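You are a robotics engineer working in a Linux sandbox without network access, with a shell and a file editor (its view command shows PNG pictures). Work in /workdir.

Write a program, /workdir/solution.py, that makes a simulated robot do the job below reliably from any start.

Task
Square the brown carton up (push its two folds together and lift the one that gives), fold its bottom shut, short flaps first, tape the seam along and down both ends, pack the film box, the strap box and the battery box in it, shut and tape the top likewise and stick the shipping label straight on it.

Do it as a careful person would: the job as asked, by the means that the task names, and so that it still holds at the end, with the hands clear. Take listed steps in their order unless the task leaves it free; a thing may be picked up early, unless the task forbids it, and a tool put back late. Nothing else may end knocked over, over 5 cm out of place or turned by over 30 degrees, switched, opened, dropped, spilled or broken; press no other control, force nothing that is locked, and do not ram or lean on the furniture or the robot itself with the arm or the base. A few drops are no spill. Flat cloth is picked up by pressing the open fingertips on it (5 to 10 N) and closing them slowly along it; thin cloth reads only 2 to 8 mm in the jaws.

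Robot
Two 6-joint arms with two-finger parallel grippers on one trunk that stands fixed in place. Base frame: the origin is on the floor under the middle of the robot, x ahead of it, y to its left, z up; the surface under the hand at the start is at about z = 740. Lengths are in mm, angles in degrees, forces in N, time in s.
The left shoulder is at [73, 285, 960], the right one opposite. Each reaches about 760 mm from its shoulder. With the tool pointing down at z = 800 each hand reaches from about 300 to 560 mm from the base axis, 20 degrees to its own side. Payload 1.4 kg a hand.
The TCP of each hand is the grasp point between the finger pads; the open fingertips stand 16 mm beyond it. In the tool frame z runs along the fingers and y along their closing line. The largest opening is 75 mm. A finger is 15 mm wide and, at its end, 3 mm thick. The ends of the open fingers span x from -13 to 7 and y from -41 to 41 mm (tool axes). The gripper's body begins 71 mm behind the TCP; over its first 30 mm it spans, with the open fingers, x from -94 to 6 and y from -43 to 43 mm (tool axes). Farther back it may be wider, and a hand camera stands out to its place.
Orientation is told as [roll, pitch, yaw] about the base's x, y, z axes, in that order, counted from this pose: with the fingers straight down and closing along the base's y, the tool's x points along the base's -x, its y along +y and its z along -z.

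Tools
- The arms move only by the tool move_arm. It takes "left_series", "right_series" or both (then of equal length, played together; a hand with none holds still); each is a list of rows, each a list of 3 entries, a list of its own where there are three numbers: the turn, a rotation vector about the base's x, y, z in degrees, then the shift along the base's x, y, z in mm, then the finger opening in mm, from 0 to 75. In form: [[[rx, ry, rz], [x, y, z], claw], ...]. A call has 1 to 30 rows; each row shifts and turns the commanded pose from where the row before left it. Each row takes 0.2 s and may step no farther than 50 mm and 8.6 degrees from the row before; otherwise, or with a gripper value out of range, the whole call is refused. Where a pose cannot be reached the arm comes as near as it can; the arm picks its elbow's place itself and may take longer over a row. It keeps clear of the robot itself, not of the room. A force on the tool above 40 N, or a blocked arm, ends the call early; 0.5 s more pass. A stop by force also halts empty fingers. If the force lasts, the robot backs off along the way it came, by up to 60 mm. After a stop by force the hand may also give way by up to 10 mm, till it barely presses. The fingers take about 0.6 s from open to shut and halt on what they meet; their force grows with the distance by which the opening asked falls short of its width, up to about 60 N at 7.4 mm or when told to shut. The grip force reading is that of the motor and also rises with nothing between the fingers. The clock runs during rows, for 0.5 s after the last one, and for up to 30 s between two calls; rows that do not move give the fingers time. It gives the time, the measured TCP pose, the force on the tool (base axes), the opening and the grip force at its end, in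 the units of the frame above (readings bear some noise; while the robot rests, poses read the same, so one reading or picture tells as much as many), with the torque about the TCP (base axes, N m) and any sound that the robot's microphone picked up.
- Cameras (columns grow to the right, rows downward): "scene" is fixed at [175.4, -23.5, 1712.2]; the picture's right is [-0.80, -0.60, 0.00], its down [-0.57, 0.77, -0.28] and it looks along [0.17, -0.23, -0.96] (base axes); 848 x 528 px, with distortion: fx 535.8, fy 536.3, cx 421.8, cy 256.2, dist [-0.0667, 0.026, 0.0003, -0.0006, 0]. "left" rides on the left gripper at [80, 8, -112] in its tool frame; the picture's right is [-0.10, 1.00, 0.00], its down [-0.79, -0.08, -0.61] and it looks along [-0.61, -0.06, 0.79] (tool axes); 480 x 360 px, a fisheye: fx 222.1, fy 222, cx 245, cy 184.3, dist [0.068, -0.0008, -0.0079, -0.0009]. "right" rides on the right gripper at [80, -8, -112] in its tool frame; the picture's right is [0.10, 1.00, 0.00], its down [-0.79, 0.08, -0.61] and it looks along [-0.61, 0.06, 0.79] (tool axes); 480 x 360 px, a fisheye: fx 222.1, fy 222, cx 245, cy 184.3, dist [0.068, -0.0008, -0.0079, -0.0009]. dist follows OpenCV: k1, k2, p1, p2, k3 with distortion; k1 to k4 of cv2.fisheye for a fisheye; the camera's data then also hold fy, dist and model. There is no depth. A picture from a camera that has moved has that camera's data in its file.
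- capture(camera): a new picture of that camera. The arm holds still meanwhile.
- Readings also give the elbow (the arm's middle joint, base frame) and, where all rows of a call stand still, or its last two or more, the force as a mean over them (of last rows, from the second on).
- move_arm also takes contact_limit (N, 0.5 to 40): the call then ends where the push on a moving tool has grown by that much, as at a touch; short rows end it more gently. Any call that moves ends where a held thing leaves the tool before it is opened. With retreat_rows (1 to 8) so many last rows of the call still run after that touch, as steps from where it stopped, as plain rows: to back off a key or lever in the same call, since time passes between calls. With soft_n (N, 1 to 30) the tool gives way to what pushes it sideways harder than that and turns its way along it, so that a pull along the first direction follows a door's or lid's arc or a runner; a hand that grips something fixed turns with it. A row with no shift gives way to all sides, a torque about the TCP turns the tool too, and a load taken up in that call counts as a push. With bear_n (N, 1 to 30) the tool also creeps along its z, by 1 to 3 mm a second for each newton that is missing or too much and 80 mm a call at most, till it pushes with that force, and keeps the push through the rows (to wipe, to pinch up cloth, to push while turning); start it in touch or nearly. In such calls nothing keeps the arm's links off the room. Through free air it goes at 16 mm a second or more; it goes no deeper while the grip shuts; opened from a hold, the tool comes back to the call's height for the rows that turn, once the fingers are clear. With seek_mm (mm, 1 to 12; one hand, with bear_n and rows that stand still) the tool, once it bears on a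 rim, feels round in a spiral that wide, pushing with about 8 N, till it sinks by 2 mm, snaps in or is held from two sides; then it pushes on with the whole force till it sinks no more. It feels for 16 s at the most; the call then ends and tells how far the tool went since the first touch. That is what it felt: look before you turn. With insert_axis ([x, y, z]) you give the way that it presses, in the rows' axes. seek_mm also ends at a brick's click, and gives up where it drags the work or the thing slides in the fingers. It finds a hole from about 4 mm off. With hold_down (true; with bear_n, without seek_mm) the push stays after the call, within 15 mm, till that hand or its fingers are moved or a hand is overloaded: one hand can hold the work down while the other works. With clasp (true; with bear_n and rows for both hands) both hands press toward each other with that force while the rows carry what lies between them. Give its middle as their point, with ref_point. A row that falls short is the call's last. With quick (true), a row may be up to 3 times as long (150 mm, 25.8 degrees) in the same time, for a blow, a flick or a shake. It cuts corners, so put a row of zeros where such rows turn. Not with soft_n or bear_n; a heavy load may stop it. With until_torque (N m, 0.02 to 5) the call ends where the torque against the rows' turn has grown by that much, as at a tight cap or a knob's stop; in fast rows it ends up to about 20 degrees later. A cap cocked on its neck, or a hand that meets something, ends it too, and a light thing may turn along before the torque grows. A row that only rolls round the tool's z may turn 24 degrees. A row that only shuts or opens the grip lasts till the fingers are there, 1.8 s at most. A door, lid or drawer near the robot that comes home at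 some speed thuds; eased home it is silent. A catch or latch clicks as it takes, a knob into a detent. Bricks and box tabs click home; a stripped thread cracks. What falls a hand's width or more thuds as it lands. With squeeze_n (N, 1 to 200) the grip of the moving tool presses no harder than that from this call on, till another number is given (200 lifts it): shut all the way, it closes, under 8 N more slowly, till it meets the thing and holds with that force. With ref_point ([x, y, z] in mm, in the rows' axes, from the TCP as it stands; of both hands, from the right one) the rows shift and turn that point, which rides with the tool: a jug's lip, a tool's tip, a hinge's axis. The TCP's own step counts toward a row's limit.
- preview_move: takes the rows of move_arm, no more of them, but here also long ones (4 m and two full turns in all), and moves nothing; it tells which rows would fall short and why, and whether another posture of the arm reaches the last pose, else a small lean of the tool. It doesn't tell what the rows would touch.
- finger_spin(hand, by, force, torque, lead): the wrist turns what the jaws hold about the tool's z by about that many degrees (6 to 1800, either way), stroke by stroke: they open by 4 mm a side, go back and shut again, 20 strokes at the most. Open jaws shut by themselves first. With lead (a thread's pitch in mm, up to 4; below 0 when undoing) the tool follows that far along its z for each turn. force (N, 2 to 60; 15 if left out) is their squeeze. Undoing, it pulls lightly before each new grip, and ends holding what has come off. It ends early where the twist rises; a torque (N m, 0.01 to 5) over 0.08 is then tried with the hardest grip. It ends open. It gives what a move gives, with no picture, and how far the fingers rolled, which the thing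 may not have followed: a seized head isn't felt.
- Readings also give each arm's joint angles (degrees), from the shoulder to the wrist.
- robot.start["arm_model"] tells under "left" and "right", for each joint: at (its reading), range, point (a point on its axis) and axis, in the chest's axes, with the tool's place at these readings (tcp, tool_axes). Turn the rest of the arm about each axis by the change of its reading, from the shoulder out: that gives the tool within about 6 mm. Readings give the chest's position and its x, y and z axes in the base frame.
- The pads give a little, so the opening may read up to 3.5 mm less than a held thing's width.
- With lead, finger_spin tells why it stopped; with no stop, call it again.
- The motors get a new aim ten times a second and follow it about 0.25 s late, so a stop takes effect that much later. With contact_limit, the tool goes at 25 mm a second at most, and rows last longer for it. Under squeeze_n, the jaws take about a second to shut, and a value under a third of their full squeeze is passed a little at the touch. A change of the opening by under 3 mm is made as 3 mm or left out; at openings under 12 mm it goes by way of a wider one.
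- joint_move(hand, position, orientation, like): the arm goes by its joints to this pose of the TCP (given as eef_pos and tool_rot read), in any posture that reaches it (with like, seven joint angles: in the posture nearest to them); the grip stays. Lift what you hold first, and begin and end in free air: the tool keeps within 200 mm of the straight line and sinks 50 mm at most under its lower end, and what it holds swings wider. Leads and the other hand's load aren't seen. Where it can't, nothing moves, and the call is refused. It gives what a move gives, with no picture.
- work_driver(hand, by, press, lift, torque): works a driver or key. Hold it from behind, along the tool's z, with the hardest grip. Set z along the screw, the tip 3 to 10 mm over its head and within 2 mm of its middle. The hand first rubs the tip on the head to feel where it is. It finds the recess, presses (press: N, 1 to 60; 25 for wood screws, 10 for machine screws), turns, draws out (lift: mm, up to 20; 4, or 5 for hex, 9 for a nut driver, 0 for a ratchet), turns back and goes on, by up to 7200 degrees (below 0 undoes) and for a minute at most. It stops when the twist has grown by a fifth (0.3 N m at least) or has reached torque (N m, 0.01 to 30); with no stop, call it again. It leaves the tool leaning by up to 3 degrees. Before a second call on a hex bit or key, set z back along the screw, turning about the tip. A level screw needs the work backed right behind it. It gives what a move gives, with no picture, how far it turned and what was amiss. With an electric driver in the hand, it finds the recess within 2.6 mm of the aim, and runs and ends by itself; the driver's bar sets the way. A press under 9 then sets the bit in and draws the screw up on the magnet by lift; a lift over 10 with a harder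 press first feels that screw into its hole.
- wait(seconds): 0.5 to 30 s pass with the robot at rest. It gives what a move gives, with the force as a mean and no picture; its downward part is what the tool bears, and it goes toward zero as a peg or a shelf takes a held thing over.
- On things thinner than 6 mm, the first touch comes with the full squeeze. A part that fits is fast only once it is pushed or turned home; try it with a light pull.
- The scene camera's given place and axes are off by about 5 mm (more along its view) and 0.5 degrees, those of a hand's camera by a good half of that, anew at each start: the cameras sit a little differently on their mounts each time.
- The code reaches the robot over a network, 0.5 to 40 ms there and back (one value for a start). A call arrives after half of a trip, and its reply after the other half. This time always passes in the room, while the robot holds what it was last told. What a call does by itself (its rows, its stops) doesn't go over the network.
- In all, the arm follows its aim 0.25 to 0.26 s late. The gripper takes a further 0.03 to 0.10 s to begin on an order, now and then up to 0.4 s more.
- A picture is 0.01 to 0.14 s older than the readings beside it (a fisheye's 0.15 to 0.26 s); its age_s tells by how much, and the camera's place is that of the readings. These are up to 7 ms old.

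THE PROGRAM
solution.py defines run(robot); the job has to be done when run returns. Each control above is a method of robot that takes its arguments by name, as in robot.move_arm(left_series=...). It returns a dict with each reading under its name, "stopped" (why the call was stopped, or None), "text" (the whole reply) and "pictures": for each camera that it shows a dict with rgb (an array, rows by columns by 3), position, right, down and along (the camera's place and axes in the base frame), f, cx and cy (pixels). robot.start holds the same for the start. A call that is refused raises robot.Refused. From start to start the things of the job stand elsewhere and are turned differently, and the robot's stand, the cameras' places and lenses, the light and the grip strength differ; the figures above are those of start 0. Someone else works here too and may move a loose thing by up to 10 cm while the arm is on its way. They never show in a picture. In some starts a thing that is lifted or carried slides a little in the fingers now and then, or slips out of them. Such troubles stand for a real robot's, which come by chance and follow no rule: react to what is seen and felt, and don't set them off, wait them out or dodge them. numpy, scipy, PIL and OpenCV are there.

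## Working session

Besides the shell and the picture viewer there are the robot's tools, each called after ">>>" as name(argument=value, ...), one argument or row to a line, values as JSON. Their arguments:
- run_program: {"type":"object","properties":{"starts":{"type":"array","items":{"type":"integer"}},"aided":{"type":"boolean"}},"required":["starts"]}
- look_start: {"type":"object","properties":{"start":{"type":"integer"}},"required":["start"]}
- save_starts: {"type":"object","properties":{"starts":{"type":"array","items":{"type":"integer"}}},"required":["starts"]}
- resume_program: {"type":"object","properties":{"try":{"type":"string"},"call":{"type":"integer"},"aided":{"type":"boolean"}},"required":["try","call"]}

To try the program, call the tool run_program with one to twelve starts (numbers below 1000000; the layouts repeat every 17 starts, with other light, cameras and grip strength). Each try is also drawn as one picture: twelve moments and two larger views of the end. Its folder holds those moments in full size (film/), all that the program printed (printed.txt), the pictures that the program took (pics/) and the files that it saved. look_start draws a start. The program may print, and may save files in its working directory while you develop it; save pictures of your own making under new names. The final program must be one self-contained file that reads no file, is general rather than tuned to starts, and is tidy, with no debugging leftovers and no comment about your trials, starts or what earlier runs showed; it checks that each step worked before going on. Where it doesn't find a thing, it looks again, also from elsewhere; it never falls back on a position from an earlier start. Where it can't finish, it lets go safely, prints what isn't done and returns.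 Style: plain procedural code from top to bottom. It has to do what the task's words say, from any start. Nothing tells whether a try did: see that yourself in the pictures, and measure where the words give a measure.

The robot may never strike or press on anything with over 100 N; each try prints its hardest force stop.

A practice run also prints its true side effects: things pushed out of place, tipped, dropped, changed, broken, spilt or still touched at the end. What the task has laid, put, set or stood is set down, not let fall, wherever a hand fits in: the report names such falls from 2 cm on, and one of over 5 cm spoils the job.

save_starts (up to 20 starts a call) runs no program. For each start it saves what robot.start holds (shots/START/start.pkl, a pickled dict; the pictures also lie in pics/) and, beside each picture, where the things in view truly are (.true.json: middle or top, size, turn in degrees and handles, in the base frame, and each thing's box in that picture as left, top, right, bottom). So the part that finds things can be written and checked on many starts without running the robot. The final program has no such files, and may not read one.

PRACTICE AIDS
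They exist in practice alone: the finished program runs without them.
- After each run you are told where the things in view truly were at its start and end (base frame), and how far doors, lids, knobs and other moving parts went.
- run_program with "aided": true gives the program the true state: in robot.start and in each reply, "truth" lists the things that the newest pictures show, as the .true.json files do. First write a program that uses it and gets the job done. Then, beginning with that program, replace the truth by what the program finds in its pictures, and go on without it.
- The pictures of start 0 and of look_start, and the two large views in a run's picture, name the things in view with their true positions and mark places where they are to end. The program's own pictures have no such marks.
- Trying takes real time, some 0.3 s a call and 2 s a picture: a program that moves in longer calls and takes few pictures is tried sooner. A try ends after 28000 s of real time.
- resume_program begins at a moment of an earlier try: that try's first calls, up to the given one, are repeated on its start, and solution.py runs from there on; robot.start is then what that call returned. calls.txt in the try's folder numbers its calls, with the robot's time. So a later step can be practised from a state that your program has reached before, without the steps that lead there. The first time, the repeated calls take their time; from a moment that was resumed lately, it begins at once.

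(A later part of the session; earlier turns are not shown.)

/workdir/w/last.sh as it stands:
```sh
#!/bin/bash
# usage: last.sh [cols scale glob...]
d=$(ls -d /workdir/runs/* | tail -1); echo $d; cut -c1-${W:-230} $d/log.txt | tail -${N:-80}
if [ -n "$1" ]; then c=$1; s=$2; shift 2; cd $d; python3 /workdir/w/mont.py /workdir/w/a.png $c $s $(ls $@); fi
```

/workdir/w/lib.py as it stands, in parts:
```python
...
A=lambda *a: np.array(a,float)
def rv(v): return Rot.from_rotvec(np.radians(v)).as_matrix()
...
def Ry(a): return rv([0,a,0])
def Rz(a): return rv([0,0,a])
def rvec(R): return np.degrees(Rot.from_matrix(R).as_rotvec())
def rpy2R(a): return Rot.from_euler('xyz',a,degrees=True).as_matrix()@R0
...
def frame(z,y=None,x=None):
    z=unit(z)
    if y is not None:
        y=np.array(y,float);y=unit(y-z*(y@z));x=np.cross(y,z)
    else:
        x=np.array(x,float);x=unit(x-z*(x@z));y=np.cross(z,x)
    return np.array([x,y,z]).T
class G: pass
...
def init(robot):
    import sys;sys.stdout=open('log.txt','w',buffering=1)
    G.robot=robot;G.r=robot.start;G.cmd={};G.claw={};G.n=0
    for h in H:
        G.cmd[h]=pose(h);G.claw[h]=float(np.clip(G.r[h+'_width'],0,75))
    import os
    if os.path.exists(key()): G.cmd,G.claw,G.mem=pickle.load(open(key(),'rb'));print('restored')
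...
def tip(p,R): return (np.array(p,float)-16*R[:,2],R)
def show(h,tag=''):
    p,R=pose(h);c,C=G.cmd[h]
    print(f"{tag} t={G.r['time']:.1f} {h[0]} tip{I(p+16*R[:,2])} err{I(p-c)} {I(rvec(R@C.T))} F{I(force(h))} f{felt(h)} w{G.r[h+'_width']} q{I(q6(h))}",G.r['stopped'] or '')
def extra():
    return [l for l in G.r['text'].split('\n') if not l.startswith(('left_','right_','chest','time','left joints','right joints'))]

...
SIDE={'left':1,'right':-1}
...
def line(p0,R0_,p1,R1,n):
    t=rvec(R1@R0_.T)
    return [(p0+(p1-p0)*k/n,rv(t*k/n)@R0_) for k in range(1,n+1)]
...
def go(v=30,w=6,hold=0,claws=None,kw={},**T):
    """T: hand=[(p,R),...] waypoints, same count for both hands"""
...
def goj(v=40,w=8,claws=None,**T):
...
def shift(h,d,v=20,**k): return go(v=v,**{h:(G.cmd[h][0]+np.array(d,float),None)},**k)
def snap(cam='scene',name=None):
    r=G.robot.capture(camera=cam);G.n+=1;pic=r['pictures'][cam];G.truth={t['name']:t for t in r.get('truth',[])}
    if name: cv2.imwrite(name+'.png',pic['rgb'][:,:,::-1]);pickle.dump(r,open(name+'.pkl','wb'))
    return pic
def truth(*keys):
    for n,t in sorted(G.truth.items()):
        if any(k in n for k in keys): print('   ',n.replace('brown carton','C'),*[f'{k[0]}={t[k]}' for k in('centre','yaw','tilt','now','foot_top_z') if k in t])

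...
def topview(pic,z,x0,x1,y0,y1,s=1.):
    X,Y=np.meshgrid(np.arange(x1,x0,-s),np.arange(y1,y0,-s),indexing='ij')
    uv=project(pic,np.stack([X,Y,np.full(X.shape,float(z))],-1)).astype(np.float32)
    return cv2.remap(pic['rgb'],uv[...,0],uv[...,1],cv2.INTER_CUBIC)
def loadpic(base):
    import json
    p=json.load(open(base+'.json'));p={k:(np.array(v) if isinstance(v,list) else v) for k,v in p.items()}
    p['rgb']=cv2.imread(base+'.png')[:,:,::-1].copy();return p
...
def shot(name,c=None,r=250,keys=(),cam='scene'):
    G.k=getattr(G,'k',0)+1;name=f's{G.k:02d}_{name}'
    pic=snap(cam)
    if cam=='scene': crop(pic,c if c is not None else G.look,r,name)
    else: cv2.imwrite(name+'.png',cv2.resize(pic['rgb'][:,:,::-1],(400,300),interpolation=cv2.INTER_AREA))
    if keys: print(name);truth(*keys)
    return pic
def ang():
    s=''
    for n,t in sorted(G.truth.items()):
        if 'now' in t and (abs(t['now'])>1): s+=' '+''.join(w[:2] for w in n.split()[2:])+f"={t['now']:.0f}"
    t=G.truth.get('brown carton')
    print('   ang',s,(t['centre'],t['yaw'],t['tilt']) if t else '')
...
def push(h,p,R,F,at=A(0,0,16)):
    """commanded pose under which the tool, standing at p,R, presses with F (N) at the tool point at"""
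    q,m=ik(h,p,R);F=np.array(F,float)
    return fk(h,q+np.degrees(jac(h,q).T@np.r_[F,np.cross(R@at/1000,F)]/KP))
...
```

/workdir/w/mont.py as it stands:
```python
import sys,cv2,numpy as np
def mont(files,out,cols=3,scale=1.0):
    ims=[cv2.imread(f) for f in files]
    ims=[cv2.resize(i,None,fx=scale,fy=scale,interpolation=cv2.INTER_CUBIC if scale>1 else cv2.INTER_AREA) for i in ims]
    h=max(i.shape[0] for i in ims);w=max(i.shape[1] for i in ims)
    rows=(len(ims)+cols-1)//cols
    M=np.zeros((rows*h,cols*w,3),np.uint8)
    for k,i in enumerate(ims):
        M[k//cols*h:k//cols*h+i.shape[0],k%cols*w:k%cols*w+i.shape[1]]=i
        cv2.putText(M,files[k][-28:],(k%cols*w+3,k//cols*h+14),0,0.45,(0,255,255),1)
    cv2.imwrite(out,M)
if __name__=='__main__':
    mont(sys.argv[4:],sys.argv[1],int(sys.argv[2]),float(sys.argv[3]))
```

```bash
cd /workdir; sed -i "s/'left joints','right joints'))\]/'left joints','right joints','stops so far'))]/" w/lib.py
cat > solution.py <<'E'
import sys; sys.path.insert(0,'/workdir/w')
from lib import *
def run(robot):
    init(robot)
    t={t['name']:t for t in robot.start['truth']}['brown carton inside']
    Z=Rz(t['yaw']+90);c=A(*t['top'][:2],740)+Z@A(45,0,0)
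    W=lambda x,y,z: c+Z@A(x,y,z)
    R=Z@rpy2R([0,-5,0])
    goj(right=tip(W(0,-75,60),R),left=(A(300,150,950),rpy2R([0,-20,0])))
    go(v=15,right=tip(W(0,-75,-8),R),hold=2)
    c=A(450,-190,740);Z=Rz(0);R=rpy2R([0,-5,0])
    go(v=15,w=3,right=tip(W(0,-75,-3),R),hold=2)
    go(v=20,right=tip(W(0,-75,60),R));G.look=c+A(0,20,60)
    snap();t=G.truth['brown carton inside'];Z=Rz(t['yaw']+90);c=A(*t['top'][:2],740)+Z@A(45,0,0);print(c)
    RL=Z@rpy2R([-20,-15,0]);RR=Z@rpy2R([7,-15,0])
    goj(left=tip(W(0,130,60),RL),right=tip(W(0,-280,60),RR),claws=dict(left=0,right=0))
    go(v=15,left=tip(W(0,126,-12),RL),right=tip(W(0,-276,-8),RR),hold=2)
    def both(a,F,d=0,tl=-20,tr=7,v=6,up=10,pic=False):
        r=np.radians(a);RL=Z@rpy2R([tl,-15,0]);RR=Z@rpy2R([tr,-15,0]);Fy,Fz=F*np.cos(np.radians(d)),F*np.sin(np.radians(d))
        go(v=v,w=3,left=push('left',*tip(W(0,113-Fy*.35,1),RL),Z@A(0,-Fy,-8)),right=push('right',*tip(W(0,-113-150*np.cos(r)+Fy*.35,150*np.sin(r)-4+up),RR),Z@A(0,Fy,-Fz)),hold=1)
        if pic: show('left');show('right');shot(f'a{a}');ang()
    both(2,5,up=0);both(2,26,v=12,up=0);both(10,26,4,pic=True);both(20,16,10,v=10);both(30,12,18);both(45,8,28,-22,5);both(60,6,38,-25,0);both(75,5,45,-30,-8,up=5);both(85,5,52,-35,-15,up=0,pic=True)
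    go(v=10,left=tip(W(-20,140,100),Z@rpy2R([-35,-15,0])))
    go(left=tip(W(-50,350,200),Z@rpy2R([0,-15,0])))
    def at(a,F=(0,2.5,-3),dz=-8,tr=-20):
        r=np.radians(a)
        go(v=6,w=3,right=push('right',*tip(W(0,-113-150*np.cos(r),150*np.sin(r)+dz),Z@rpy2R([tr,-15,0])),Z@A(*F)),hold=1)
    def rel():
        at(70,(0,0,0));at(50,(0,-2,0),tr=0);at(40,(0,-2,0),tr=10);snap();ang()
    snap();ang();rel()
    at(60,tr=0);at(75,tr=-8);at(90);snap();ang();robot.wait(seconds=20);rel()
    at(60,tr=0);at(75,tr=-8);at(90);at(105);at(120,(0,2,-3),tr=-10);at(135,(0,1,-3),tr=-10);show('right');shot('135');ang();at(110);at(90);rel();shot('rel')
E
```

```text
(no output)
```

>>> run_program(
  starts=[15],
  aided=true,
)

```text
start 15: the program ran to its end; ended at 106 s after 48 calls; force stops 0; side effects: none; picture: runs/017_start15/film.png
truly, at the start (base frame, mm): film box middle [684.0, 59.0, 759.0], turned 25.0 degrees; brown carton inside top [466.0, -91.0, 818.0], turned -99.0 degrees; strap box middle [438.0, 132.0, 760.0], turned -30.0 degrees; battery box middle [488.0, 291.0, 755.0], turned -56.0 degrees; shipping label middle [651.0, 192.0, 815.0], turned -80.0 degrees; brown carton front bottom flap middle [422.0, -84.0, 742.0], turned to 0.0 degrees (shut 90.0, open 0.0); brown carton left bottom flap middle [432.0, -50.0, 748.0], turned to 0.0 degrees (shut 90.0, open 0.0); brown carton back bottom flap middle [398.0, -232.0, 751.0], turned to 0.0 degrees (shut 90.0, open 0.0); brown carton right bottom flap middle [397.0, -268.0, 744.0], turned to -0.0 degrees (shut 90.0, open 0.0); brown carton left wall middle [516.0, -64.0, 748.0], turned to 2.0 degrees (shut 90.0, open 0.0); brown carton back wall middle [486.0, -246.0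, 751.0], turned to 178.0 degrees (shut 90.0, open 0.0); brown carton right wall middle [481.0, -281.0, 744.0], turned to 2.0 degrees (shut 90.0, open 0.0); brown carton left top flap middle [599.0, -77.0, 748.0], turned to 0.0 degrees (shut 90.0, open 0.0); brown carton front top flap middle [598.0, -113.0, 742.0], turned to 0.0 degrees (shut 90.0, open 0.0); label feeder middle [676.0, 196.0, 777.0], turned -80.0 degrees; brown carton back top flap middle [574.0, -261.0, 751.0], turned to 0.0 degrees (shut 90.0, open 0.0)
truly, at the end (base frame, mm): film box middle [684.0, 59.0, 759.0], turned 25.0 degrees; brown carton inside top [410.0, -104.0, 818.0], turned -89.0 degrees; strap box middle [438.0, 132.0, 760.0], turned -30.0 degrees; battery box middle [488.0, 291.0, 755.0], turned -56.0 degrees; shipping label middle [651.0, 192.0, 815.0], turned -80.0 degrees; brown carton right wall middle [457.0, -280.0, 779.0], turned to 29.8 degrees (shut 90.0, open 0.0); red tape gun middle [564.0, -516.0, 769.0], turned 10.0 degrees; brown carton right bottom flap middle [372.0, -281.0, 779.0], turned to -0.0 degrees (shut 90.0, open 0.0); brown carton right top flap middle [542.0, -278.0, 779.0], turned to -0.0 degrees (shut 90.0, open 0.0); brown carton back wall middle [456.0, -234.0, 820.0], turned to 150.2 degrees (shut 90.0, open 0.0); brown carton back bottom flap middle [367.0, -235.0, 820.0], turned to 0.0 degrees (shut 90.0, open 0.0); brown carton back top flap middle [545.0, -232.0, 820.0], turned to 0.0 degrees (shut 90.0, open 0.0); brown carton left wall middle [454.0, -58.0, 783.0], turned to 29.8 degrees (shut 90.0, open 0.0); brown carton left bottom flap middle [369.0, -59.0, 783.0], turned to 0.0 degrees (shut 90.0, open 0.0); brown carton left top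 flap middle [539.0, -57.0, 783.0], turned to 0.0 degrees (shut 90.0, open 0.0); label feeder middle [676.0, 196.0, 777.0], turned -80.0 degrees
truly, parts that move: brown carton front bottom flap turns from 90 (shut) to 0 (open) degrees: 0 at the start, 0 to 0 on the way, 0 at the end; brown carton left bottom flap turns from 90 (shut) to 0 (open) degrees: 0 at the start, 0 to 0 on the way, 0 at the end; brown carton back bottom flap turns from 90 (shut) to 0 (open) degrees: 0 at the start, 0 to 0 on the way, 0 at the end; brown carton right bottom flap turns from 90 (shut) to 0 (open) degrees: -0 at the start, -0 to -0 on the way, -0 at the end; brown carton left wall turns from 90 (shut) to 0 (open) degrees: 2 at the start, 2 to 84.2 on the way, 29.8 at the end; brown carton back wall turns from 90 (shut) to 0 (open) degrees: 178 at the start, 95.8 to 178 on the way, 150.2 at the end; brown carton right wall turns from 90 (shut) to 0 (open) degrees: 2 at the start, 2 to 84.2 on the way, 29.8 at the end; brown carton left top flap turns from 90 (shut) to 0 (open) degrees: 0 at the start, 0 to 0 on the way, 0 at the end
```

```bash
cd /workdir; W=150 w/last.sh 4 0.7 's*.png'
```

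```text
/workdir/runs/017_start15
[ 469.9 -186.4  740. ]
 t=19.1 l tip[479 -78 745] err[55 136 -47] [24 0 13] F[-8 34 9] f[ -1.7 -26.2  -9.1] w0.0 q[37 64 61 31 82 33] 
 t=19.1 r tip[456 -420 761] err[39 -126 -25] [-26 -11 -3] F[-1 -25 -2] f[-1.1 22.1  3.2] w0.0 q[-22 42 95 32 74 -18] 
   ang  bawa=170 lewa=10 riwa=10 
 t=30.5 l tip[481 -69 740] err[30 -5 36] [-4 -4 2] F[5 2 9] f[-0.  -4.9 -8.8] w0.0 q[32 61 73 16 68 32] 
 t=30.5 r tip[462 -309 885] err[2 -16 13] [-3 -2 0] F[-6 -4 3] f[-0.1  2.1 -3.8] w0.0 q[5 27 90 50 105 8] 
   ang  bawa=96 lewa=84 riwa=84 
   ang  bawa=150 lewa=30 riwa=30 
   ang  bawa=150 lewa=30 
   ang  bawa=150 lewa=30 riwa=30 
   ang  bawa=150 lewa=30 
 t=93.2 r tip[466 -186 838] err[1 1 9] [1 0 0] F[-4 -3 2] f[ 1.4 -0.5 -3.8] w0.0 q[19 37 84 50 103 22] 
   ang  bawa=150 lewa=30 riwa=30 
   ang  bawa=150 lewa=30 
```

View /workdir/w/a.png

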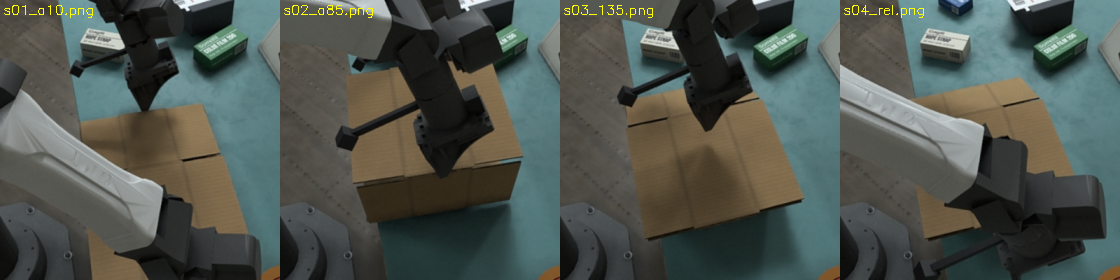

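```bash
cd /workdir
cat > w/t6.py <<'E'
import sys; sys.path.insert(0,'/workdir/w')
from lib import *
import glob,json
ims=[]
for s in range(17):
    pic=loadpic(glob.glob(f'/workdir/shots/{s}/pics/*scene.png')[0][:-4])
    k=3.5;im=topview(pic,745,80,950,-800,500,k)[:,:,::-1].copy()
    px=lambda x,y:(int((500-y)/k),int((950-x)/k))
    for x in range(200,901,100): cv2.line(im,px(x,500),px(x,-800),(255,255,255) if x==400 else (90,90,90),1) if x%200==0 else None
    for y in range(-600,401,200): cv2.line(im,px(80,y),px(950,y),(255,255,255) if y==0 else (90,90,90),1)
    cv2.putText(im,str(s),(4,20),0,.7,(0,255,255),2);ims.append(im)
ims.append(ims[0]*0)
cv2.imwrite('/workdir/w/a.png',np.vstack([np.hstack(ims[i:i+3]) for i in range(0,18,3)]))
E
python3 w/t6.py
```

```text
(no output)
```

View /workdir/w/a.png

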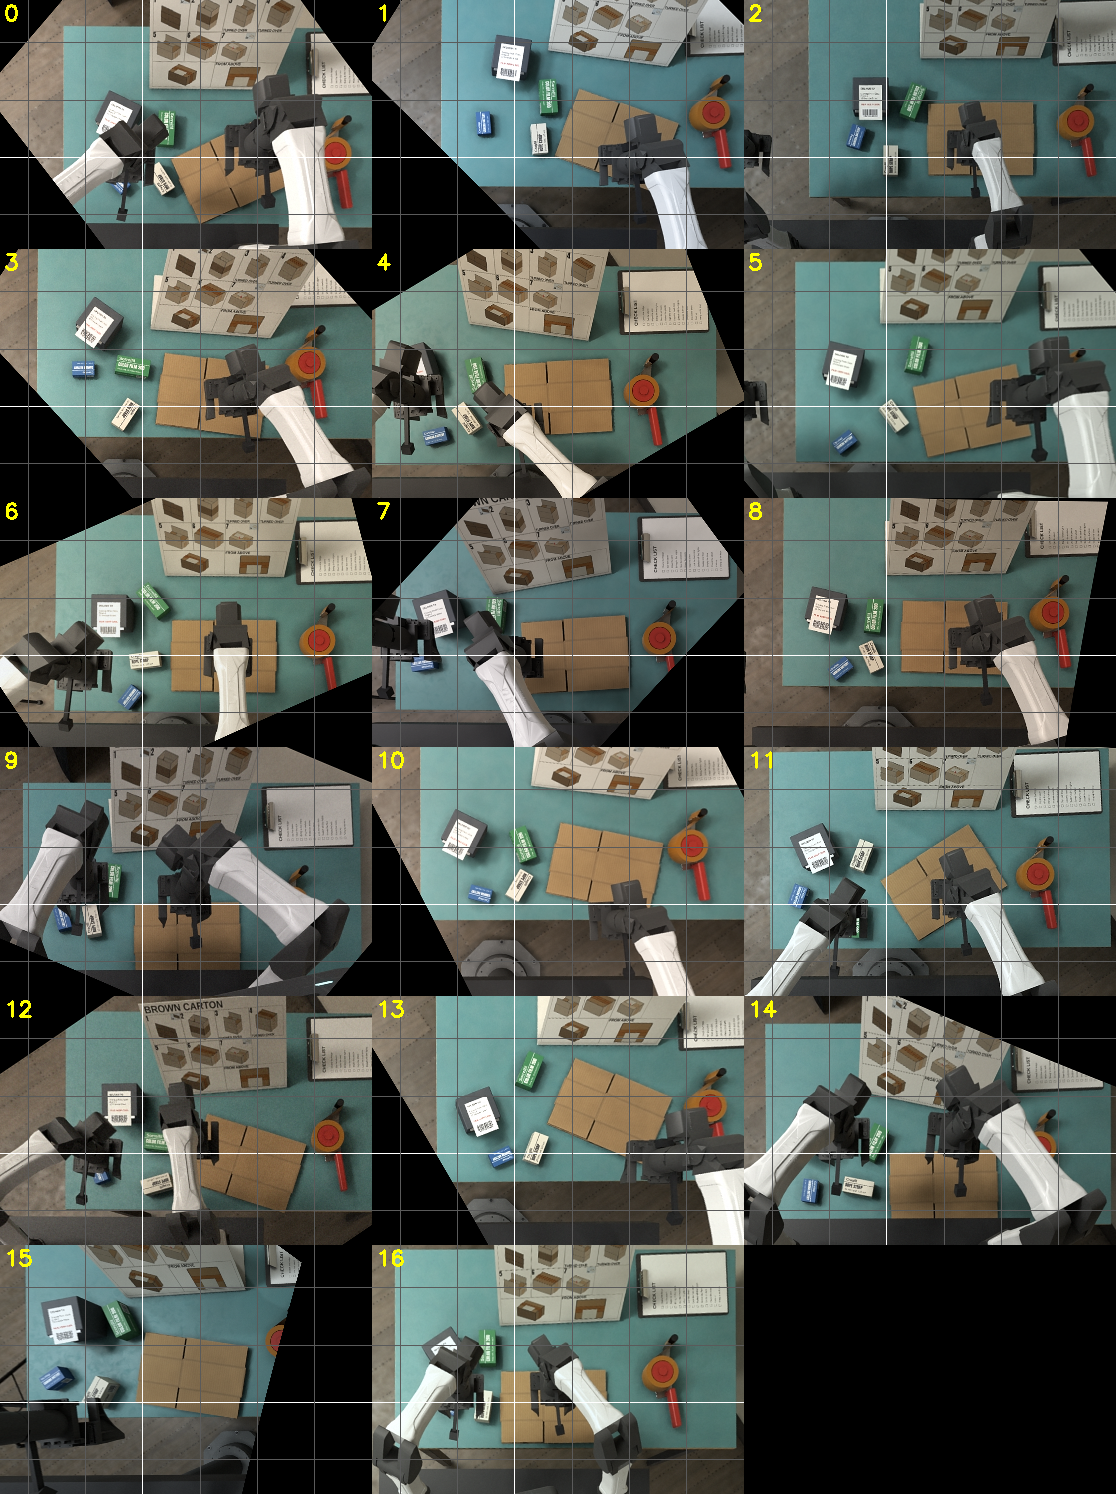

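```bash
cd /workdir
cat > w/stages.py <<'E'
from lib import *
PARK=dict(left=(A(300,200,980),rpy2R([0,-20,0])),right=(A(300,-450,980),rpy2R([0,-20,0])))
def flatpose():
    t=G.truth['brown carton inside'];Z=Rz(t['yaw']+90);return A(*t['top'][:2],740)+Z@A(45,0,0),Z
def drag(c,Z,c2):
    R=Z@rpy2R([0,-5,0])
    goj(right=tip(c+Z@A(0,-75,60),R),left=PARK['left'],claws=dict(right=75))
    go(v=15,right=tip(c+Z@A(0,-75,-8),R),hold=2)
    R=rpy2R([0,-5,0])
    go(v=15,w=3,right=tip(c2+A(0,-75,-3),R),hold=2)
    go(v=20,right=tip(c2+A(0,-75,60),R))
def square(c,Z,top=140):
    W=lambda x,y,z: c+Z@A(x,y,z)
    RL=Z@rpy2R([-20,-15,0]);RR=Z@rpy2R([7,-15,0])
    goj(left=tip(W(0,130,60),RL),right=tip(W(0,-280,60),RR),claws=dict(left=0,right=0))
    go(v=15,left=tip(W(0,126,-12),RL),right=tip(W(0,-276,-8),RR),hold=2)
    def both(a,F,d=0,tl=-20,tr=7,v=6,up=10,pic=False):
        r=np.radians(a);RL=Z@rpy2R([tl,-15,0]);RR=Z@rpy2R([tr,-15-a/10,0]);Fy,Fz=F*np.cos(np.radians(d)),F*np.sin(np.radians(d))
        go(v=v,w=3,left=push('left',*tip(W(0,113-Fy*.35,1),RL),Z@A(0,-Fy,-8)),right=push('right',*tip(W(0,-113-150*np.cos(r)+Fy*.35,150*np.sin(r)-4+up),RR),Z@A(0,Fy,-Fz)),hold=1)
        if pic: show('left');show('right');shot(f'a{a}');ang()
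    both(2,5,up=0);both(2,26,v=12,up=0);both(10,26,4);both(20,16,10,v=10);both(30,12,18);both(45,8,28,-22,5);both(60,6,38,-28,0);both(75,5,45,-36,-10,up=5);both(98,6,60,-40,-22,up=-3,pic=True)
    go(v=10,left=tip(W(-30,200,100),Z@rpy2R([-40,-15,0])))
    go(left=tip(W(-80,330,150),Z@rpy2R([-20,-15,0])))
    def at(a,F=(0,2.5,-3),dz=-8,tr=-20):
        r=np.radians(a)
        go(v=6,w=3,right=push('right',*tip(W(0,-113-150*np.cos(r),150*np.sin(r)+dz),Z@rpy2R([tr,-25,0])),Z@A(*F)),hold=1)
    snap();ang()
    at(110,(0,2,-5));at(125,(0,1,-4),tr=-10);snap();ang();show('right');at(top,(0,0,-4),tr=0);show('right');shot('over');ang()
    at(120,(0,0,0),dz=5,tr=0);at(100,(0,0,0),dz=5,tr=0);at(85,(0,-2,0),dz=5,tr=10);shift('right',[0,-50,60]);shot('rel');ang()
def walls():
    T=G.truth;l,r=T.get('brown carton left wall'),T.get('brown carton right wall')
    print('walls',[(n[13:],T[n]['centre']) for n in T if 'wall' in n or n=='brown carton'])
    if l and r:
        l,r=A(*l['centre']),A(*r['centre']);d=l-r;d*=np.sign(d[1])
        return (l+r)/2,Rz(np.degrees(np.arctan2(-d[0],d[1])))
def claspR(h,Z,a,beta=55):
    s=SIDE[h];return Z@Ry(a)@frame(A(0,-s*np.cos(np.radians(beta)),-np.sin(np.radians(beta))),x=[-1,0,0])
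def clasp(c,Z,a,out=0,F=0):
    T={}
    for h in H:
        s=SIDE[h];p,R=tip(c+Z@A(0,s*(112+out-.35*F),0),claspR(h,Z,a))
        T[h]=push(h,p,R,Z@A(0,-s*F,0)) if F else (p,R)
    return T
def quarter(c,Z,c2,a0=-70,a1=18,F=7):
    """c, c2: centre of the end walls before and after"""
    goj(**clasp(c+A(0,0,130),Z,a0,50),claws=dict(left=0,right=0))
    go(v=20,**clasp(c+A(0,0,-5),Z,a0,30));go(v=8,**clasp(c+A(0,0,-5),Z,a0,0,F),hold=2);show('left');show('right');shot('clasp')
    n=8
    for k in range(1,n+1):
        p=c+(c2-c)*k/n;Zk=rv(rvec(Z)*(1-k/n));an=np.radians(90*k/n)
        p[2]=max(p[2],740+(126*np.sin(an)+75*np.cos(an) if c[2]<840 else 126*np.cos(an)+75*np.sin(an)))+(25 if k<n else 10)
        go(v=15,w=4,**clasp(p,Zk,a0+(a1-a0)*k/n,0,F))
        if k in(4,8): show('left');show('right');shot('turn');walls()
    go(v=6,**clasp(c2+A(0,0,-10),np.eye(3),a1,0,F),hold=1);show('left');show('right')
    go(v=8,**clasp(c2+A(0,0,-5),np.eye(3),a1,25),hold=1)
    go(v=20,**clasp(c2+A(0,0,30),np.eye(3),-10,70));shot('stood');ang();walls()
E
cat > solution.py <<'E'
import sys; sys.path.insert(0,'/workdir/w')
from stages import *
def run(robot):
    init(robot);G.truth={t['name']:t for t in robot.start['truth']}
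    drag(*flatpose(),A(440,-150,740));snap()
    c,Z=flatpose();G.look=c+A(0,0,80);print(c)
    square(c,Z)
    goj(**PARK);snap()
    c,Z=walls() or (c+A(0,0,75),Z)
    quarter(c,Z,A(450,-150,863))
E
```

```text
(no output)
```

>>> run_program(
  starts=[15],
  aided=true,
)

```text
start 15: the program ran to its end; ended at 74 s after 50 calls; force stops 0; side effects: none; picture: runs/018_start15/film.png
truly, at the start (base frame, mm): film box middle [684.0, 59.0, 759.0], turned 25.0 degrees; brown carton inside top [466.0, -91.0, 818.0], turned -99.0 degrees; strap box middle [438.0, 132.0, 760.0], turned -30.0 degrees; battery box middle [488.0, 291.0, 755.0], turned -56.0 degrees; shipping label middle [651.0, 192.0, 815.0], turned -80.0 degrees; brown carton front bottom flap middle [422.0, -84.0, 742.0], turned to 0.0 degrees (shut 90.0, open 0.0); brown carton left bottom flap middle [432.0, -50.0, 748.0], turned to 0.0 degrees (shut 90.0, open 0.0); brown carton back bottom flap middle [398.0, -232.0, 751.0], turned to 0.0 degrees (shut 90.0, open 0.0); brown carton right bottom flap middle [397.0, -268.0, 744.0], turned to -0.0 degrees (shut 90.0, open 0.0); brown carton left wall middle [516.0, -64.0, 748.0], turned to 2.0 degrees (shut 90.0, open 0.0); brown carton back wall middle [486.0, -246.0, 751.0], turned to 178.0 degrees (shut 90.0, open 0.0); brown carton right wall middle [481.0, -281.0, 744.0], turned to 2.0 degrees (shut 90.0, open 0.0); brown carton left top flap middle [599.0, -77.0, 748.0], turned to 0.0 degrees (shut 90.0, open 0.0); brown carton front top flap middle [598.0, -113.0, 742.0], turned to 0.0 degrees (shut 90.0, open 0.0); label feeder middle [676.0, 196.0, 777.0], turned -80.0 degrees; brown carton back top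 flap middle [574.0, -261.0, 751.0], turned to 0.0 degrees (shut 90.0, open 0.0)
truly, at the end (base frame, mm): brown carton middle [475.0, -9.0, 742.0], turned -104.0 degrees; film box middle [687.0, 61.0, 759.0], turned 23.0 degrees; brown carton inside top [432.0, 2.0, 818.0], turned -104.0 degrees; strap box middle [450.0, 139.0, 760.0], turned -15.0 degrees; battery box middle [488.0, 291.0, 755.0], turned -56.0 degrees; shipping label middle [651.0, 192.0, 815.0], turned -80.0 degrees; brown carton left bottom flap middle [407.0, 70.0, 799.0], turned to 0.0 degrees (shut 90.0, open 0.0); brown carton left wall middle [490.0, 49.0, 799.0], turned to 46.2 degrees (shut 90.0, open 0.0); brown carton back bottom flap middle [363.0, -88.0, 854.0], turned to 0.0 degrees (shut 90.0, open 0.0); brown carton back wall middle [449.0, -110.0, 854.0], turned to 133.8 degrees (shut 90.0, open 0.0); brown carton front bottom flap middle [389.0, 13.0, 742.0], turned to 0.3 degrees (shut 90.0, open 0.0); brown carton left top flap middle [572.0, 27.0, 799.0], turned to 0.4 degrees (shut 90.0, open 0.0); brown carton right top flap middle [517.0, -188.0, 796.0], turned to -0.0 degrees (shut 90.0, open 0.0); brown carton right wall middle [435.0, -167.0, 797.0], turned to 46.2 degrees (shut 90.0, open 0.0); brown carton back top flap middle [535.0, -132.0, 854.0], turned to 0.0 degrees (shut 90.0, open 0.0); brown carton front top flap middle [561.0, -31.0, 742.0], turned to 0.0 degrees (shut 90.0, open 0.0)
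truly, parts that move: brown carton front bottom flap turns from 90 (shut) to 0 (open) degrees: 0 at the start, 0 to 0.3 on the way, 0.3 at the end; brown carton left bottom flap turns from 90 (shut) to 0 (open) degrees: 0 at the start, 0 to 0 on the way, 0 at the end; brown carton back bottom flap turns from 90 (shut) to 0 (open) degrees: 0 at the start, 0 to 0 on the way, 0 at the end; brown carton right bottom flap turns from 90 (shut) to 0 (open) degrees: -0 at the start, -0 to 1.7 on the way, 1.1 at the end; brown carton left wall turns from 90 (shut) to 0 (open) degrees: 2 at the start, 2 to 112 on the way, 46.2 at the end; brown carton back wall turns from 90 (shut) to 0 (open) degrees: 178 at the start, 68 to 178 on the way, 133.8 at the end; brown carton right wall turns from 90 (shut) to 0 (open) degrees: 2 at the start, 2 to 112 on the way, 46.2 at the end; brown carton left top flap turns from 90 (shut) to 0 (open) degrees: 0 at the start, 0 to 0.4 on the way, 0.4 at the end
```

```bash
cd /workdir; W=190 w/last.sh 4 0.7 's*.png'
```

```text
/workdir/runs/018_start15
[ 466.8 -145.7  740. ]
 t=31.6 l tip[482 -29 740] err[28 -5 34] [-2 -5 2] F[0 2 7] f[-0.7 -4.9 -7.6] w0.0 q[27 58 80 13 61 24] 
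 t=31.6 r tip[459 -228 878] err[6 -12 13] [-1 -3 0] F[-6 -5 2] f[-1.   1.1 -3.1] w0.0 q[20 26 95 44 117 27] 
   ang  bawa=77 lewa=103 riwa=103 
   ang  bawa=77 lewa=103 riwa=103 
   ang  bawa=69 lewa=111 riwa=111 
 t=40.1 r tip[458 -176 853] err[3 -8 10] [-1 -1 -1] F[2 0 3] f[ 1.2  1.  -4. ] w0.0 q[23 29 95 41 110 30] 
 t=42.0 r tip[457 -152 828] err[3 -4 13] [-1 -1 -1] F[0 0 4] f[ 1.8  1.2 -5.9] w0.0 q[23 29 100 31 103 27] 
   ang  bawa=83 lewa=97 riwa=97 
   ang  bawa=122 lewa=58 riwa=58 
walls [('', [481.0, -29.0, 742.0]), ('left wall', [496.0, 41.0, 808.0]), ('back wall', [464.0, -108.0, 872.0]), ('right wall', [449.0, -177.0, 806.0])]
UNREACH right [ 428.6 -213.2  806.5] [  4.2  37.9 159.1 -89.7  70.5   5.9] -1.7
UNREACH right [ 431.  -152.5  819.6] [ 13.1  37.7 155.8 -89.8  71.6   9.5] -1.8
 t=60.4 l tip[498 42 818] err[25 33 7] [2 -3 7] F[-3 11 6] f[  5.8 -14.4  -6.1] w0.0 q[21 41 131 -66 62 3] 
 t=60.4 r tip[442 -172 804] err[-3 -27 -11] [-3 3 -5] F[-4 -9 3] f[ 9.4  9.1 -3.5] w0.0 q[11 36 158 -86 75 8] 
 t=65.4 l tip[462 -27 928] err[1 6 4] [0 -2 1] F[-8 5 -2] f[-1.1 -1.3 -1.3] w0.0 q[28 29 90 21 61 20] 
 t=65.4 r tip[442 -191 919] err[-2 -1 0] [-1 -1 -1] F[-7 2 -3] f[-0.7  0.5  0.4] w0.0 q[-1 13 112 26 52 5] 
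walls [('back wall', [471.0, -119.0, 868.0]), ('right wall', [460.0, -187.0, 804.0]), ('left wall', [495.0, 34.0, 806.0])]
UNREACH right [ 454.5 -239.8  899.6] [ -5.7  64.8  39.2 100.   51.6  -7.2] -12.0
NOTE ['right hand out of reach, approached as far as the arm can: row 2 (row 2: joint 4 at its end (1 is at the shoulder); short by 9.0 mm and 4.0 degrees)']
 t=69.8 l tip[444 -58 899] err[0 0 0] [0 0 0] F[-13 6 -2] f[-0.  -0.1 -0.1] w0.0 q[28 64 34 72 50 33] 
 t=69.8 r tip[448 -221 910] err[0 0 0] [0 0 0] F[-12 3 -1] f[-0.  -0.1  0.1] w0.0 q[-5 50 58 86 50 -5] 
walls [('back wall', [471.0, -119.0, 868.0]), ('right wall', [460.0, -187.0, 804.0]), ('left wall', [495.0, 34.0, 806.0])]
UNREACH right [ 454.4 -239.8  876.5] [-5.7 65.2 43.6 95.2 51.6 -7.2] -7.2
NOTE ['right hand out of reach, approached as far as the arm can: row 3 (row 3: joint 4 at its end (1 is at the shoulder); short by 6.0 mm and 1.0 degrees)']
 t=70.9 l tip[445 -63 894] err[0 0 0] [0 0 0] F[-6 3 1] f[-0.   0.1  0.1] w0.0 q[28 68 28 75 49 33] 
 t=70.9 r tip[446 -221 900] err[0 0 0] [0 0 0] F[-11 3 -1] f[ 0.1  0.1 -0.1] w0.0 q[-5 53 57 87 50 -6] 
UNREACH right [ 454.1 -296.2  870.5] [-10.8  68.3  36.4  99.9  59.  -12.1] -11.9
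NOTE ['right hand out of reach, approached as far as the arm can: row 2 (row 2: joint 4 at its end (1 is at the shoulder); short by 8.0 mm and 1.0 degrees)']
   ang  bawa=134 lewa=46 
walls [('left wall', [490.0, 49.0, 799.0]), ('back wall', [449.0, -110.0, 854.0])]
```

View /workdir/w/a.png

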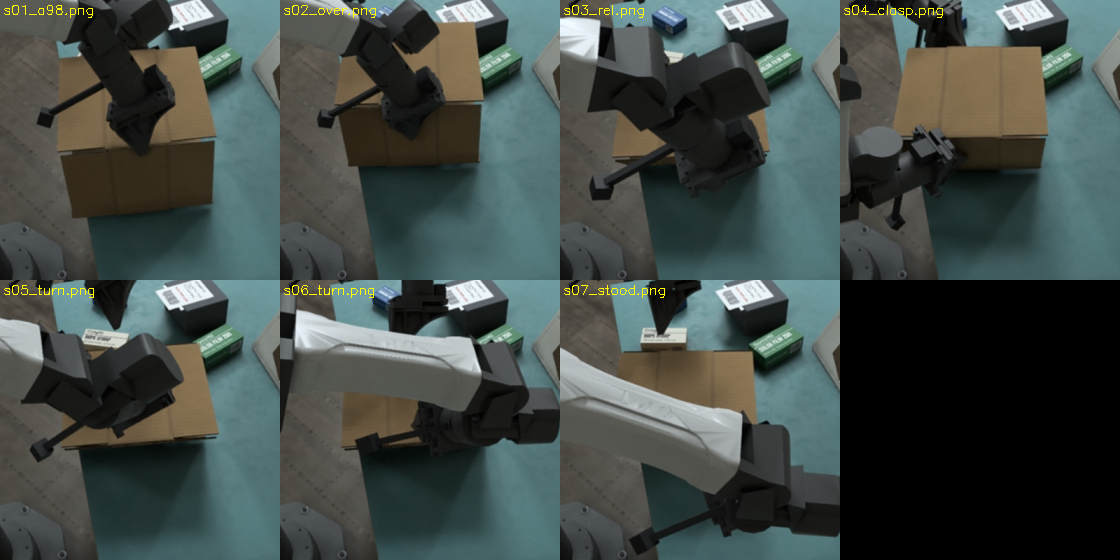

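```bash
cd /workdir
python3 - <<'E'
s=open('w/stages.py').read()
a=s.index("    both(2,5,up=0)");b=s.index("def walls")
s=s[:a]+'''    both(2,5,up=0);both(2,26,v=12,up=0);both(10,26,4);both(20,16,10,v=10);both(30,12,18);both(45,8,28,-22,5);both(60,6,38,-28,0);both(75,5,45,-36,-5,up=5);both(95,4,45,-38,-10,up=0,pic=True)
    for a in (75,55,35): both(a,0,0,-36,0,v=12,up=0)
    shift('right',[0,-30,10]);snap();ang()
    def notch(a,ro,dz,dy=0):
        r=np.radians(a);R=Z@rpy2R([ro,-15,0]);e=R[:,1];d=50*e[2]
        L=W(0,-114-150*np.cos(r)+min(d/np.tan(r),10)+dy,8+150*np.sin(r)-d+dz)
        return tip(L+25*e,R)
    go(right=notch(40,35,25,-30),claws=dict(right=50),hold=1)
    go(v=10,right=[notch(40,35,5,-20),notch(45,35,8,10),notch(60,32,12,15),notch(75,30,12,15),notch(90,30,3,15),notch(102,28,-10,10)],hold=1);show('right');shot('v');ang()
    go(v=10,left=tip(W(-30,200,100),Z@rpy2R([-40,-15,0])))
    go(left=tip(W(-80,330,150),Z@rpy2R([-20,-15,0])));snap();ang()
    go(v=8,right=[notch(115,25,-12,5),notch(130,20,-12)],hold=1);show('right');snap();ang()
    go(v=8,right=[notch(top,15,-12)],hold=1);show('right');shot('over');ang()
    go(v=10,right=[notch(130,15,5),notch(115,15,10,-5),notch(100,15,15,-10),notch(85,15,25,-20)]);shift('right',[0,-30,40]);shot('rel');ang()
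'''+s[b:]
s=s.replace("top=140","top=145")
a=s.index("def clasp(")
s=s[:a]+'''def clasp(c,Z,a,out=0,F=0):
    T={}
    for h in H:
        s=SIDE[h];b,a0=G.cl[h];p,R=tip(c+Z@A(0,s*(116+out-.35*F),0),claspR(h,Z,a0+a,b))
        T[h]=push(h,p,R,Z@A(0,-s*F,0)) if F else (p,R)
    return T
def quarter(c,Z,c2,span=84,F=7):
    """c, c2: centre of the end walls before and after"""
    n=8;path=[(c,Z,0)]
    for k in range(1,n+1):
        p=c+(c2-c)*k/n;Zk=rv(rvec(Z)*(1-k/n));an=np.radians(span*k/n)
        p[2]=max(p[2],740+(126*np.sin(an)+79*np.cos(an) if c[2]<840 else 126*np.cos(an)+79*np.sin(an)))+(25 if k<n else 10)
        path.append((p,Zk,span*k/n))
    G.cl={}
    for h in H:
        m,b,a0=max((min(ik(h,*tip(p+Zk@A(0,SIDE[h]*116,0),claspR(h,Zk,a0+a,b)))[1] for p,Zk,a in path[::2]),b,a0) for b in (45,50,55,60) for a0 in range(-76,-50,2))
        G.cl[h]=(b,a0);print(h,m,b,a0)
    goj(**clasp(c+A(0,0,130),Z,15,50),claws=dict(left=0,right=0))
    go(v=20,**clasp(c+A(0,0,-5),Z,0,30));go(v=8,**clasp(c+A(0,0,-5),Z,0,0,F),hold=2);show('left');show('right');shot('clasp')
    for k in range(1,n+1):
        go(v=15,w=4,**clasp(*path[k],0,F))
        if k in(4,8): show('left');show('right');shot('turn');walls();ang()
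    go(v=6,**clasp(c2+A(0,0,-10),np.eye(3),span,0,F),hold=1);show('left');show('right')
    go(v=8,**clasp(c2+A(0,0,-5),np.eye(3),span,25),hold=1)
    go(v=20,**clasp(c2+A(0,0,30),np.eye(3),span-30,70));shot('stood');ang();walls()
'''
open('w/stages.py','w').write(s)
E
```

```text
(no output)
```

>>> run_program(
  starts=[15],
  aided=true,
)

```text
start 15: the program ran to its end; ended at 84 s after 55 calls; force stops 0; side effects: none; picture: runs/019_start15/film.png
truly, at the start (base frame, mm): film box middle [684.0, 59.0, 759.0], turned 25.0 degrees; brown carton inside top [466.0, -91.0, 818.0], turned -99.0 degrees; strap box middle [438.0, 132.0, 760.0], turned -30.0 degrees; battery box middle [488.0, 291.0, 755.0], turned -56.0 degrees; shipping label middle [651.0, 192.0, 815.0], turned -80.0 degrees; brown carton front bottom flap middle [422.0, -84.0, 742.0], turned to 0.0 degrees (shut 90.0, open 0.0); brown carton left bottom flap middle [432.0, -50.0, 748.0], turned to 0.0 degrees (shut 90.0, open 0.0); brown carton back bottom flap middle [398.0, -232.0, 751.0], turned to 0.0 degrees (shut 90.0, open 0.0); brown carton right bottom flap middle [397.0, -268.0, 744.0], turned to -0.0 degrees (shut 90.0, open 0.0); brown carton left wall middle [516.0, -64.0, 748.0], turned to 2.0 degrees (shut 90.0, open 0.0); brown carton back wall middle [486.0, -246.0, 751.0], turned to 178.0 degrees (shut 90.0, open 0.0); brown carton right wall middle [481.0, -281.0, 744.0], turned to 2.0 degrees (shut 90.0, open 0.0); brown carton left top flap middle [599.0, -77.0, 748.0], turned to 0.0 degrees (shut 90.0, open 0.0); brown carton front top flap middle [598.0, -113.0, 742.0], turned to 0.0 degrees (shut 90.0, open 0.0); label feeder middle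 [676.0, 196.0, 777.0], turned -80.0 degrees; brown carton back top flap middle [574.0, -261.0, 751.0], turned to 0.0 degrees (shut 90.0, open 0.0)
truly, at the end (base frame, mm): brown carton middle [471.0, -100.0, 742.0], turned -98.0 degrees; film box middle [684.0, 59.0, 759.0], turned 25.0 degrees; brown carton inside top [427.0, -93.0, 818.0], turned -98.0 degrees; strap box middle [438.0, 132.0, 760.0], turned -30.0 degrees; battery box middle [488.0, 291.0, 755.0], turned -56.0 degrees; shipping label middle [651.0, 192.0, 815.0], turned -80.0 degrees; brown carton left bottom flap middle [396.0, -23.0, 804.0], turned to 0.0 degrees (shut 90.0, open 0.0); brown carton right wall middle [448.0, -256.0, 802.0], turned to 52.3 degrees (shut 90.0, open 0.0); brown carton left wall middle [480.0, -35.0, 804.0], turned to 52.3 degrees (shut 90.0, open 0.0); brown carton right top flap middle [532.0, -267.0, 802.0], turned to -0.0 degrees (shut 90.0, open 0.0); brown carton right bottom flap middle [364.0, -243.0, 802.0], turned to -0.0 degrees (shut 90.0, open 0.0); brown carton back wall middle [458.0, -190.0, 864.0], turned to 127.7 degrees (shut 90.0, open 0.0); brown carton back top flap middle [546.0, -203.0, 864.0], turned to 0.0 degrees (shut 90.0, open 0.0); brown carton left top flap middle [564.0, -47.0, 804.0], turned to 0.7 degrees (shut 90.0, open 0.0); brown carton back bottom flap middle [370.0, -178.0, 864.0], turned to 0.0 degrees (shut 90.0, open 0.0); brown carton front bottom flap middle [383.0, -87.0, 742.0], turned to 0.5 degrees (shut 90.0, open 0.0)
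truly, parts that move: brown carton front bottom flap turns from 90 (shut) to 0 (open) degrees: 0 at the start, 0 to 0.5 on the way, 0.5 at the end; brown carton left bottom flap turns from 90 (shut) to 0 (open) degrees: 0 at the start, 0 to 0 on the way, 0 at the end; brown carton back bottom flap turns from 90 (shut) to 0 (open) degrees: 0 at the start, 0 to 0 on the way, 0 at the end; brown carton right bottom flap turns from 90 (shut) to 0 (open) degrees: -0 at the start, -0 to -0 on the way, -0 at the end; brown carton left wall turns from 90 (shut) to 0 (open) degrees: 2 at the start, 2 to 135 on the way, 52.3 at the end; brown carton back wall turns from 90 (shut) to 0 (open) degrees: 178 at the start, 45 to 178 on the way, 127.7 at the end; brown carton right wall turns from 90 (shut) to 0 (open) degrees: 2 at the start, 2 to 135 on the way, 52.3 at the end; brown carton left top flap turns from 90 (shut) to 0 (open) degrees: 0 at the start, 0 to 0.7 on the way, 0.7 at the end
```

```bash
cd /workdir; W=190 w/last.sh 4 0.7 's*.png'
```

```text
/workdir/runs/019_start15
[ 466.8 -146.7  740. ]
 t=31.5 l tip[484 -29 740] err[29 -5 34] [-2 -5 2] F[3 3 9] f[-0.9 -4.6 -7.6] w0.0 q[27 58 79 15 63 24] 
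 t=31.5 r tip[456 -240 885] err[2 -11 7] [-1 -2 0] F[-7 -4 -1] f[-0.4  0.9 -2. ] w0.0 q[13 19 102 38 105 18] 
   ang  bawa=84 lewa=96 riwa=96 
   ang  bawa=143 lewa=37 riwa=37 
 t=45.2 r tip[460 -203 883] err[2 -2 9] [2 -1 0] F[5 -3 6] f[ 1.5  1.4 -5. ] w50.7 q[1 24 99 38 62 8] 
   ang  bawa=79 lewa=101 riwa=101 
   ang  bawa=79 lewa=101 riwa=101 
 t=52.7 r tip[466 -151 859] err[2 2 16] [3 -2 1] F[-7 -1 4] f[ 1.   0.6 -6.2] w50.5 q[11 27 99 31 73 17] 
   ang  bawa=54 lewa=126 riwa=126 ([466.0, -136.0, 742.0], -97.0, 0)
 t=54.4 r tip[473 -128 843] err[6 2 27] [4 -3 1] F[-7 -5 8] f[  2.4   1.6 -10.8] w50.5 q[16 30 97 30 79 22] 
   ang  bawa=45 lewa=135 riwa=135 ([471.0, -129.0, 742.0], -97.0, 0)
   ang  bawa=98 lewa=82 riwa=82 
walls [('right wall', [447.0, -258.0, 818.0]), ('left wall', [476.0, -36.0, 818.0]), ('back wall', [461.0, -156.0, 894.0])]
left 23.996223293899313 45 -70
right 1.0952948411708974 45 -76
 t=69.1 l tip[467 -39 825] err[12 23 -3] [2 0 4] F[-4 10 6] f[  5.3 -13.5  -4.9] w0.0 q[31 43 126 -66 65 8] 
 t=69.1 r tip[445 -259 818] err[13 -25 3] [-2 -2 -5] F[1 -9 4] f[ 5.1  8.2 -1. ] w0.0 q[-16 40 152 -85 34 -4] 
 t=73.9 l tip[453 -63 932] err[2 0 5] [0 -3 0] F[-7 2 0] f[-1.8  0.8 -0.5] w0.0 q[30 29 96 6 56 25] 
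 t=73.9 r tip[440 -238 922] err[2 -4 3] [0 -2 0] F[-6 3 0] f[-0.9  1.  -1.9] w0.0 q[-13 16 113 27 34 -13] 
walls [('back wall', [461.0, -142.0, 890.0]), ('left wall', [467.0, -10.0, 816.0])]
   ang  bawa=106 lewa=74 
 t=78.6 l tip[444 -60 898] err[-1 0 1] [1 -2 0] F[-12 3 -1] f[-1.6  1.   1.1] w0.0 q[26 56 55 53 42 35] 
 t=78.6 r tip[451 -239 900] err[2 -2 3] [1 -2 -1] F[-10 2 -2] f[-1.9  0.9 -0.9] w0.0 q[-10 53 60 86 41 -15] 
walls [('right wall', [456.0, -234.0, 815.0]), ('back wall', [461.0, -142.0, 890.0]), ('left wall', [467.0, -10.0, 816.0])]
   ang  bawa=106 lewa=74 riwa=74 
 t=80.6 l tip[446 -63 882] err[1 -2 15] [0 -2 0] F[1 0 2] f[-0.3 -1.4 -1.1] w0.0 q[26 58 56 50 41 36] 
 t=80.6 r tip[450 -237 886] err[1 -1 20] [1 -1 -1] F[1 0 3] f[-0.9  3.2 -4.8] w0.0 q[-10 54 61 84 41 -14] 
   ang  bawa=128 lewa=52 
walls [('left wall', [480.0, -35.0, 804.0]), ('back wall', [458.0, -190.0, 864.0])]
```

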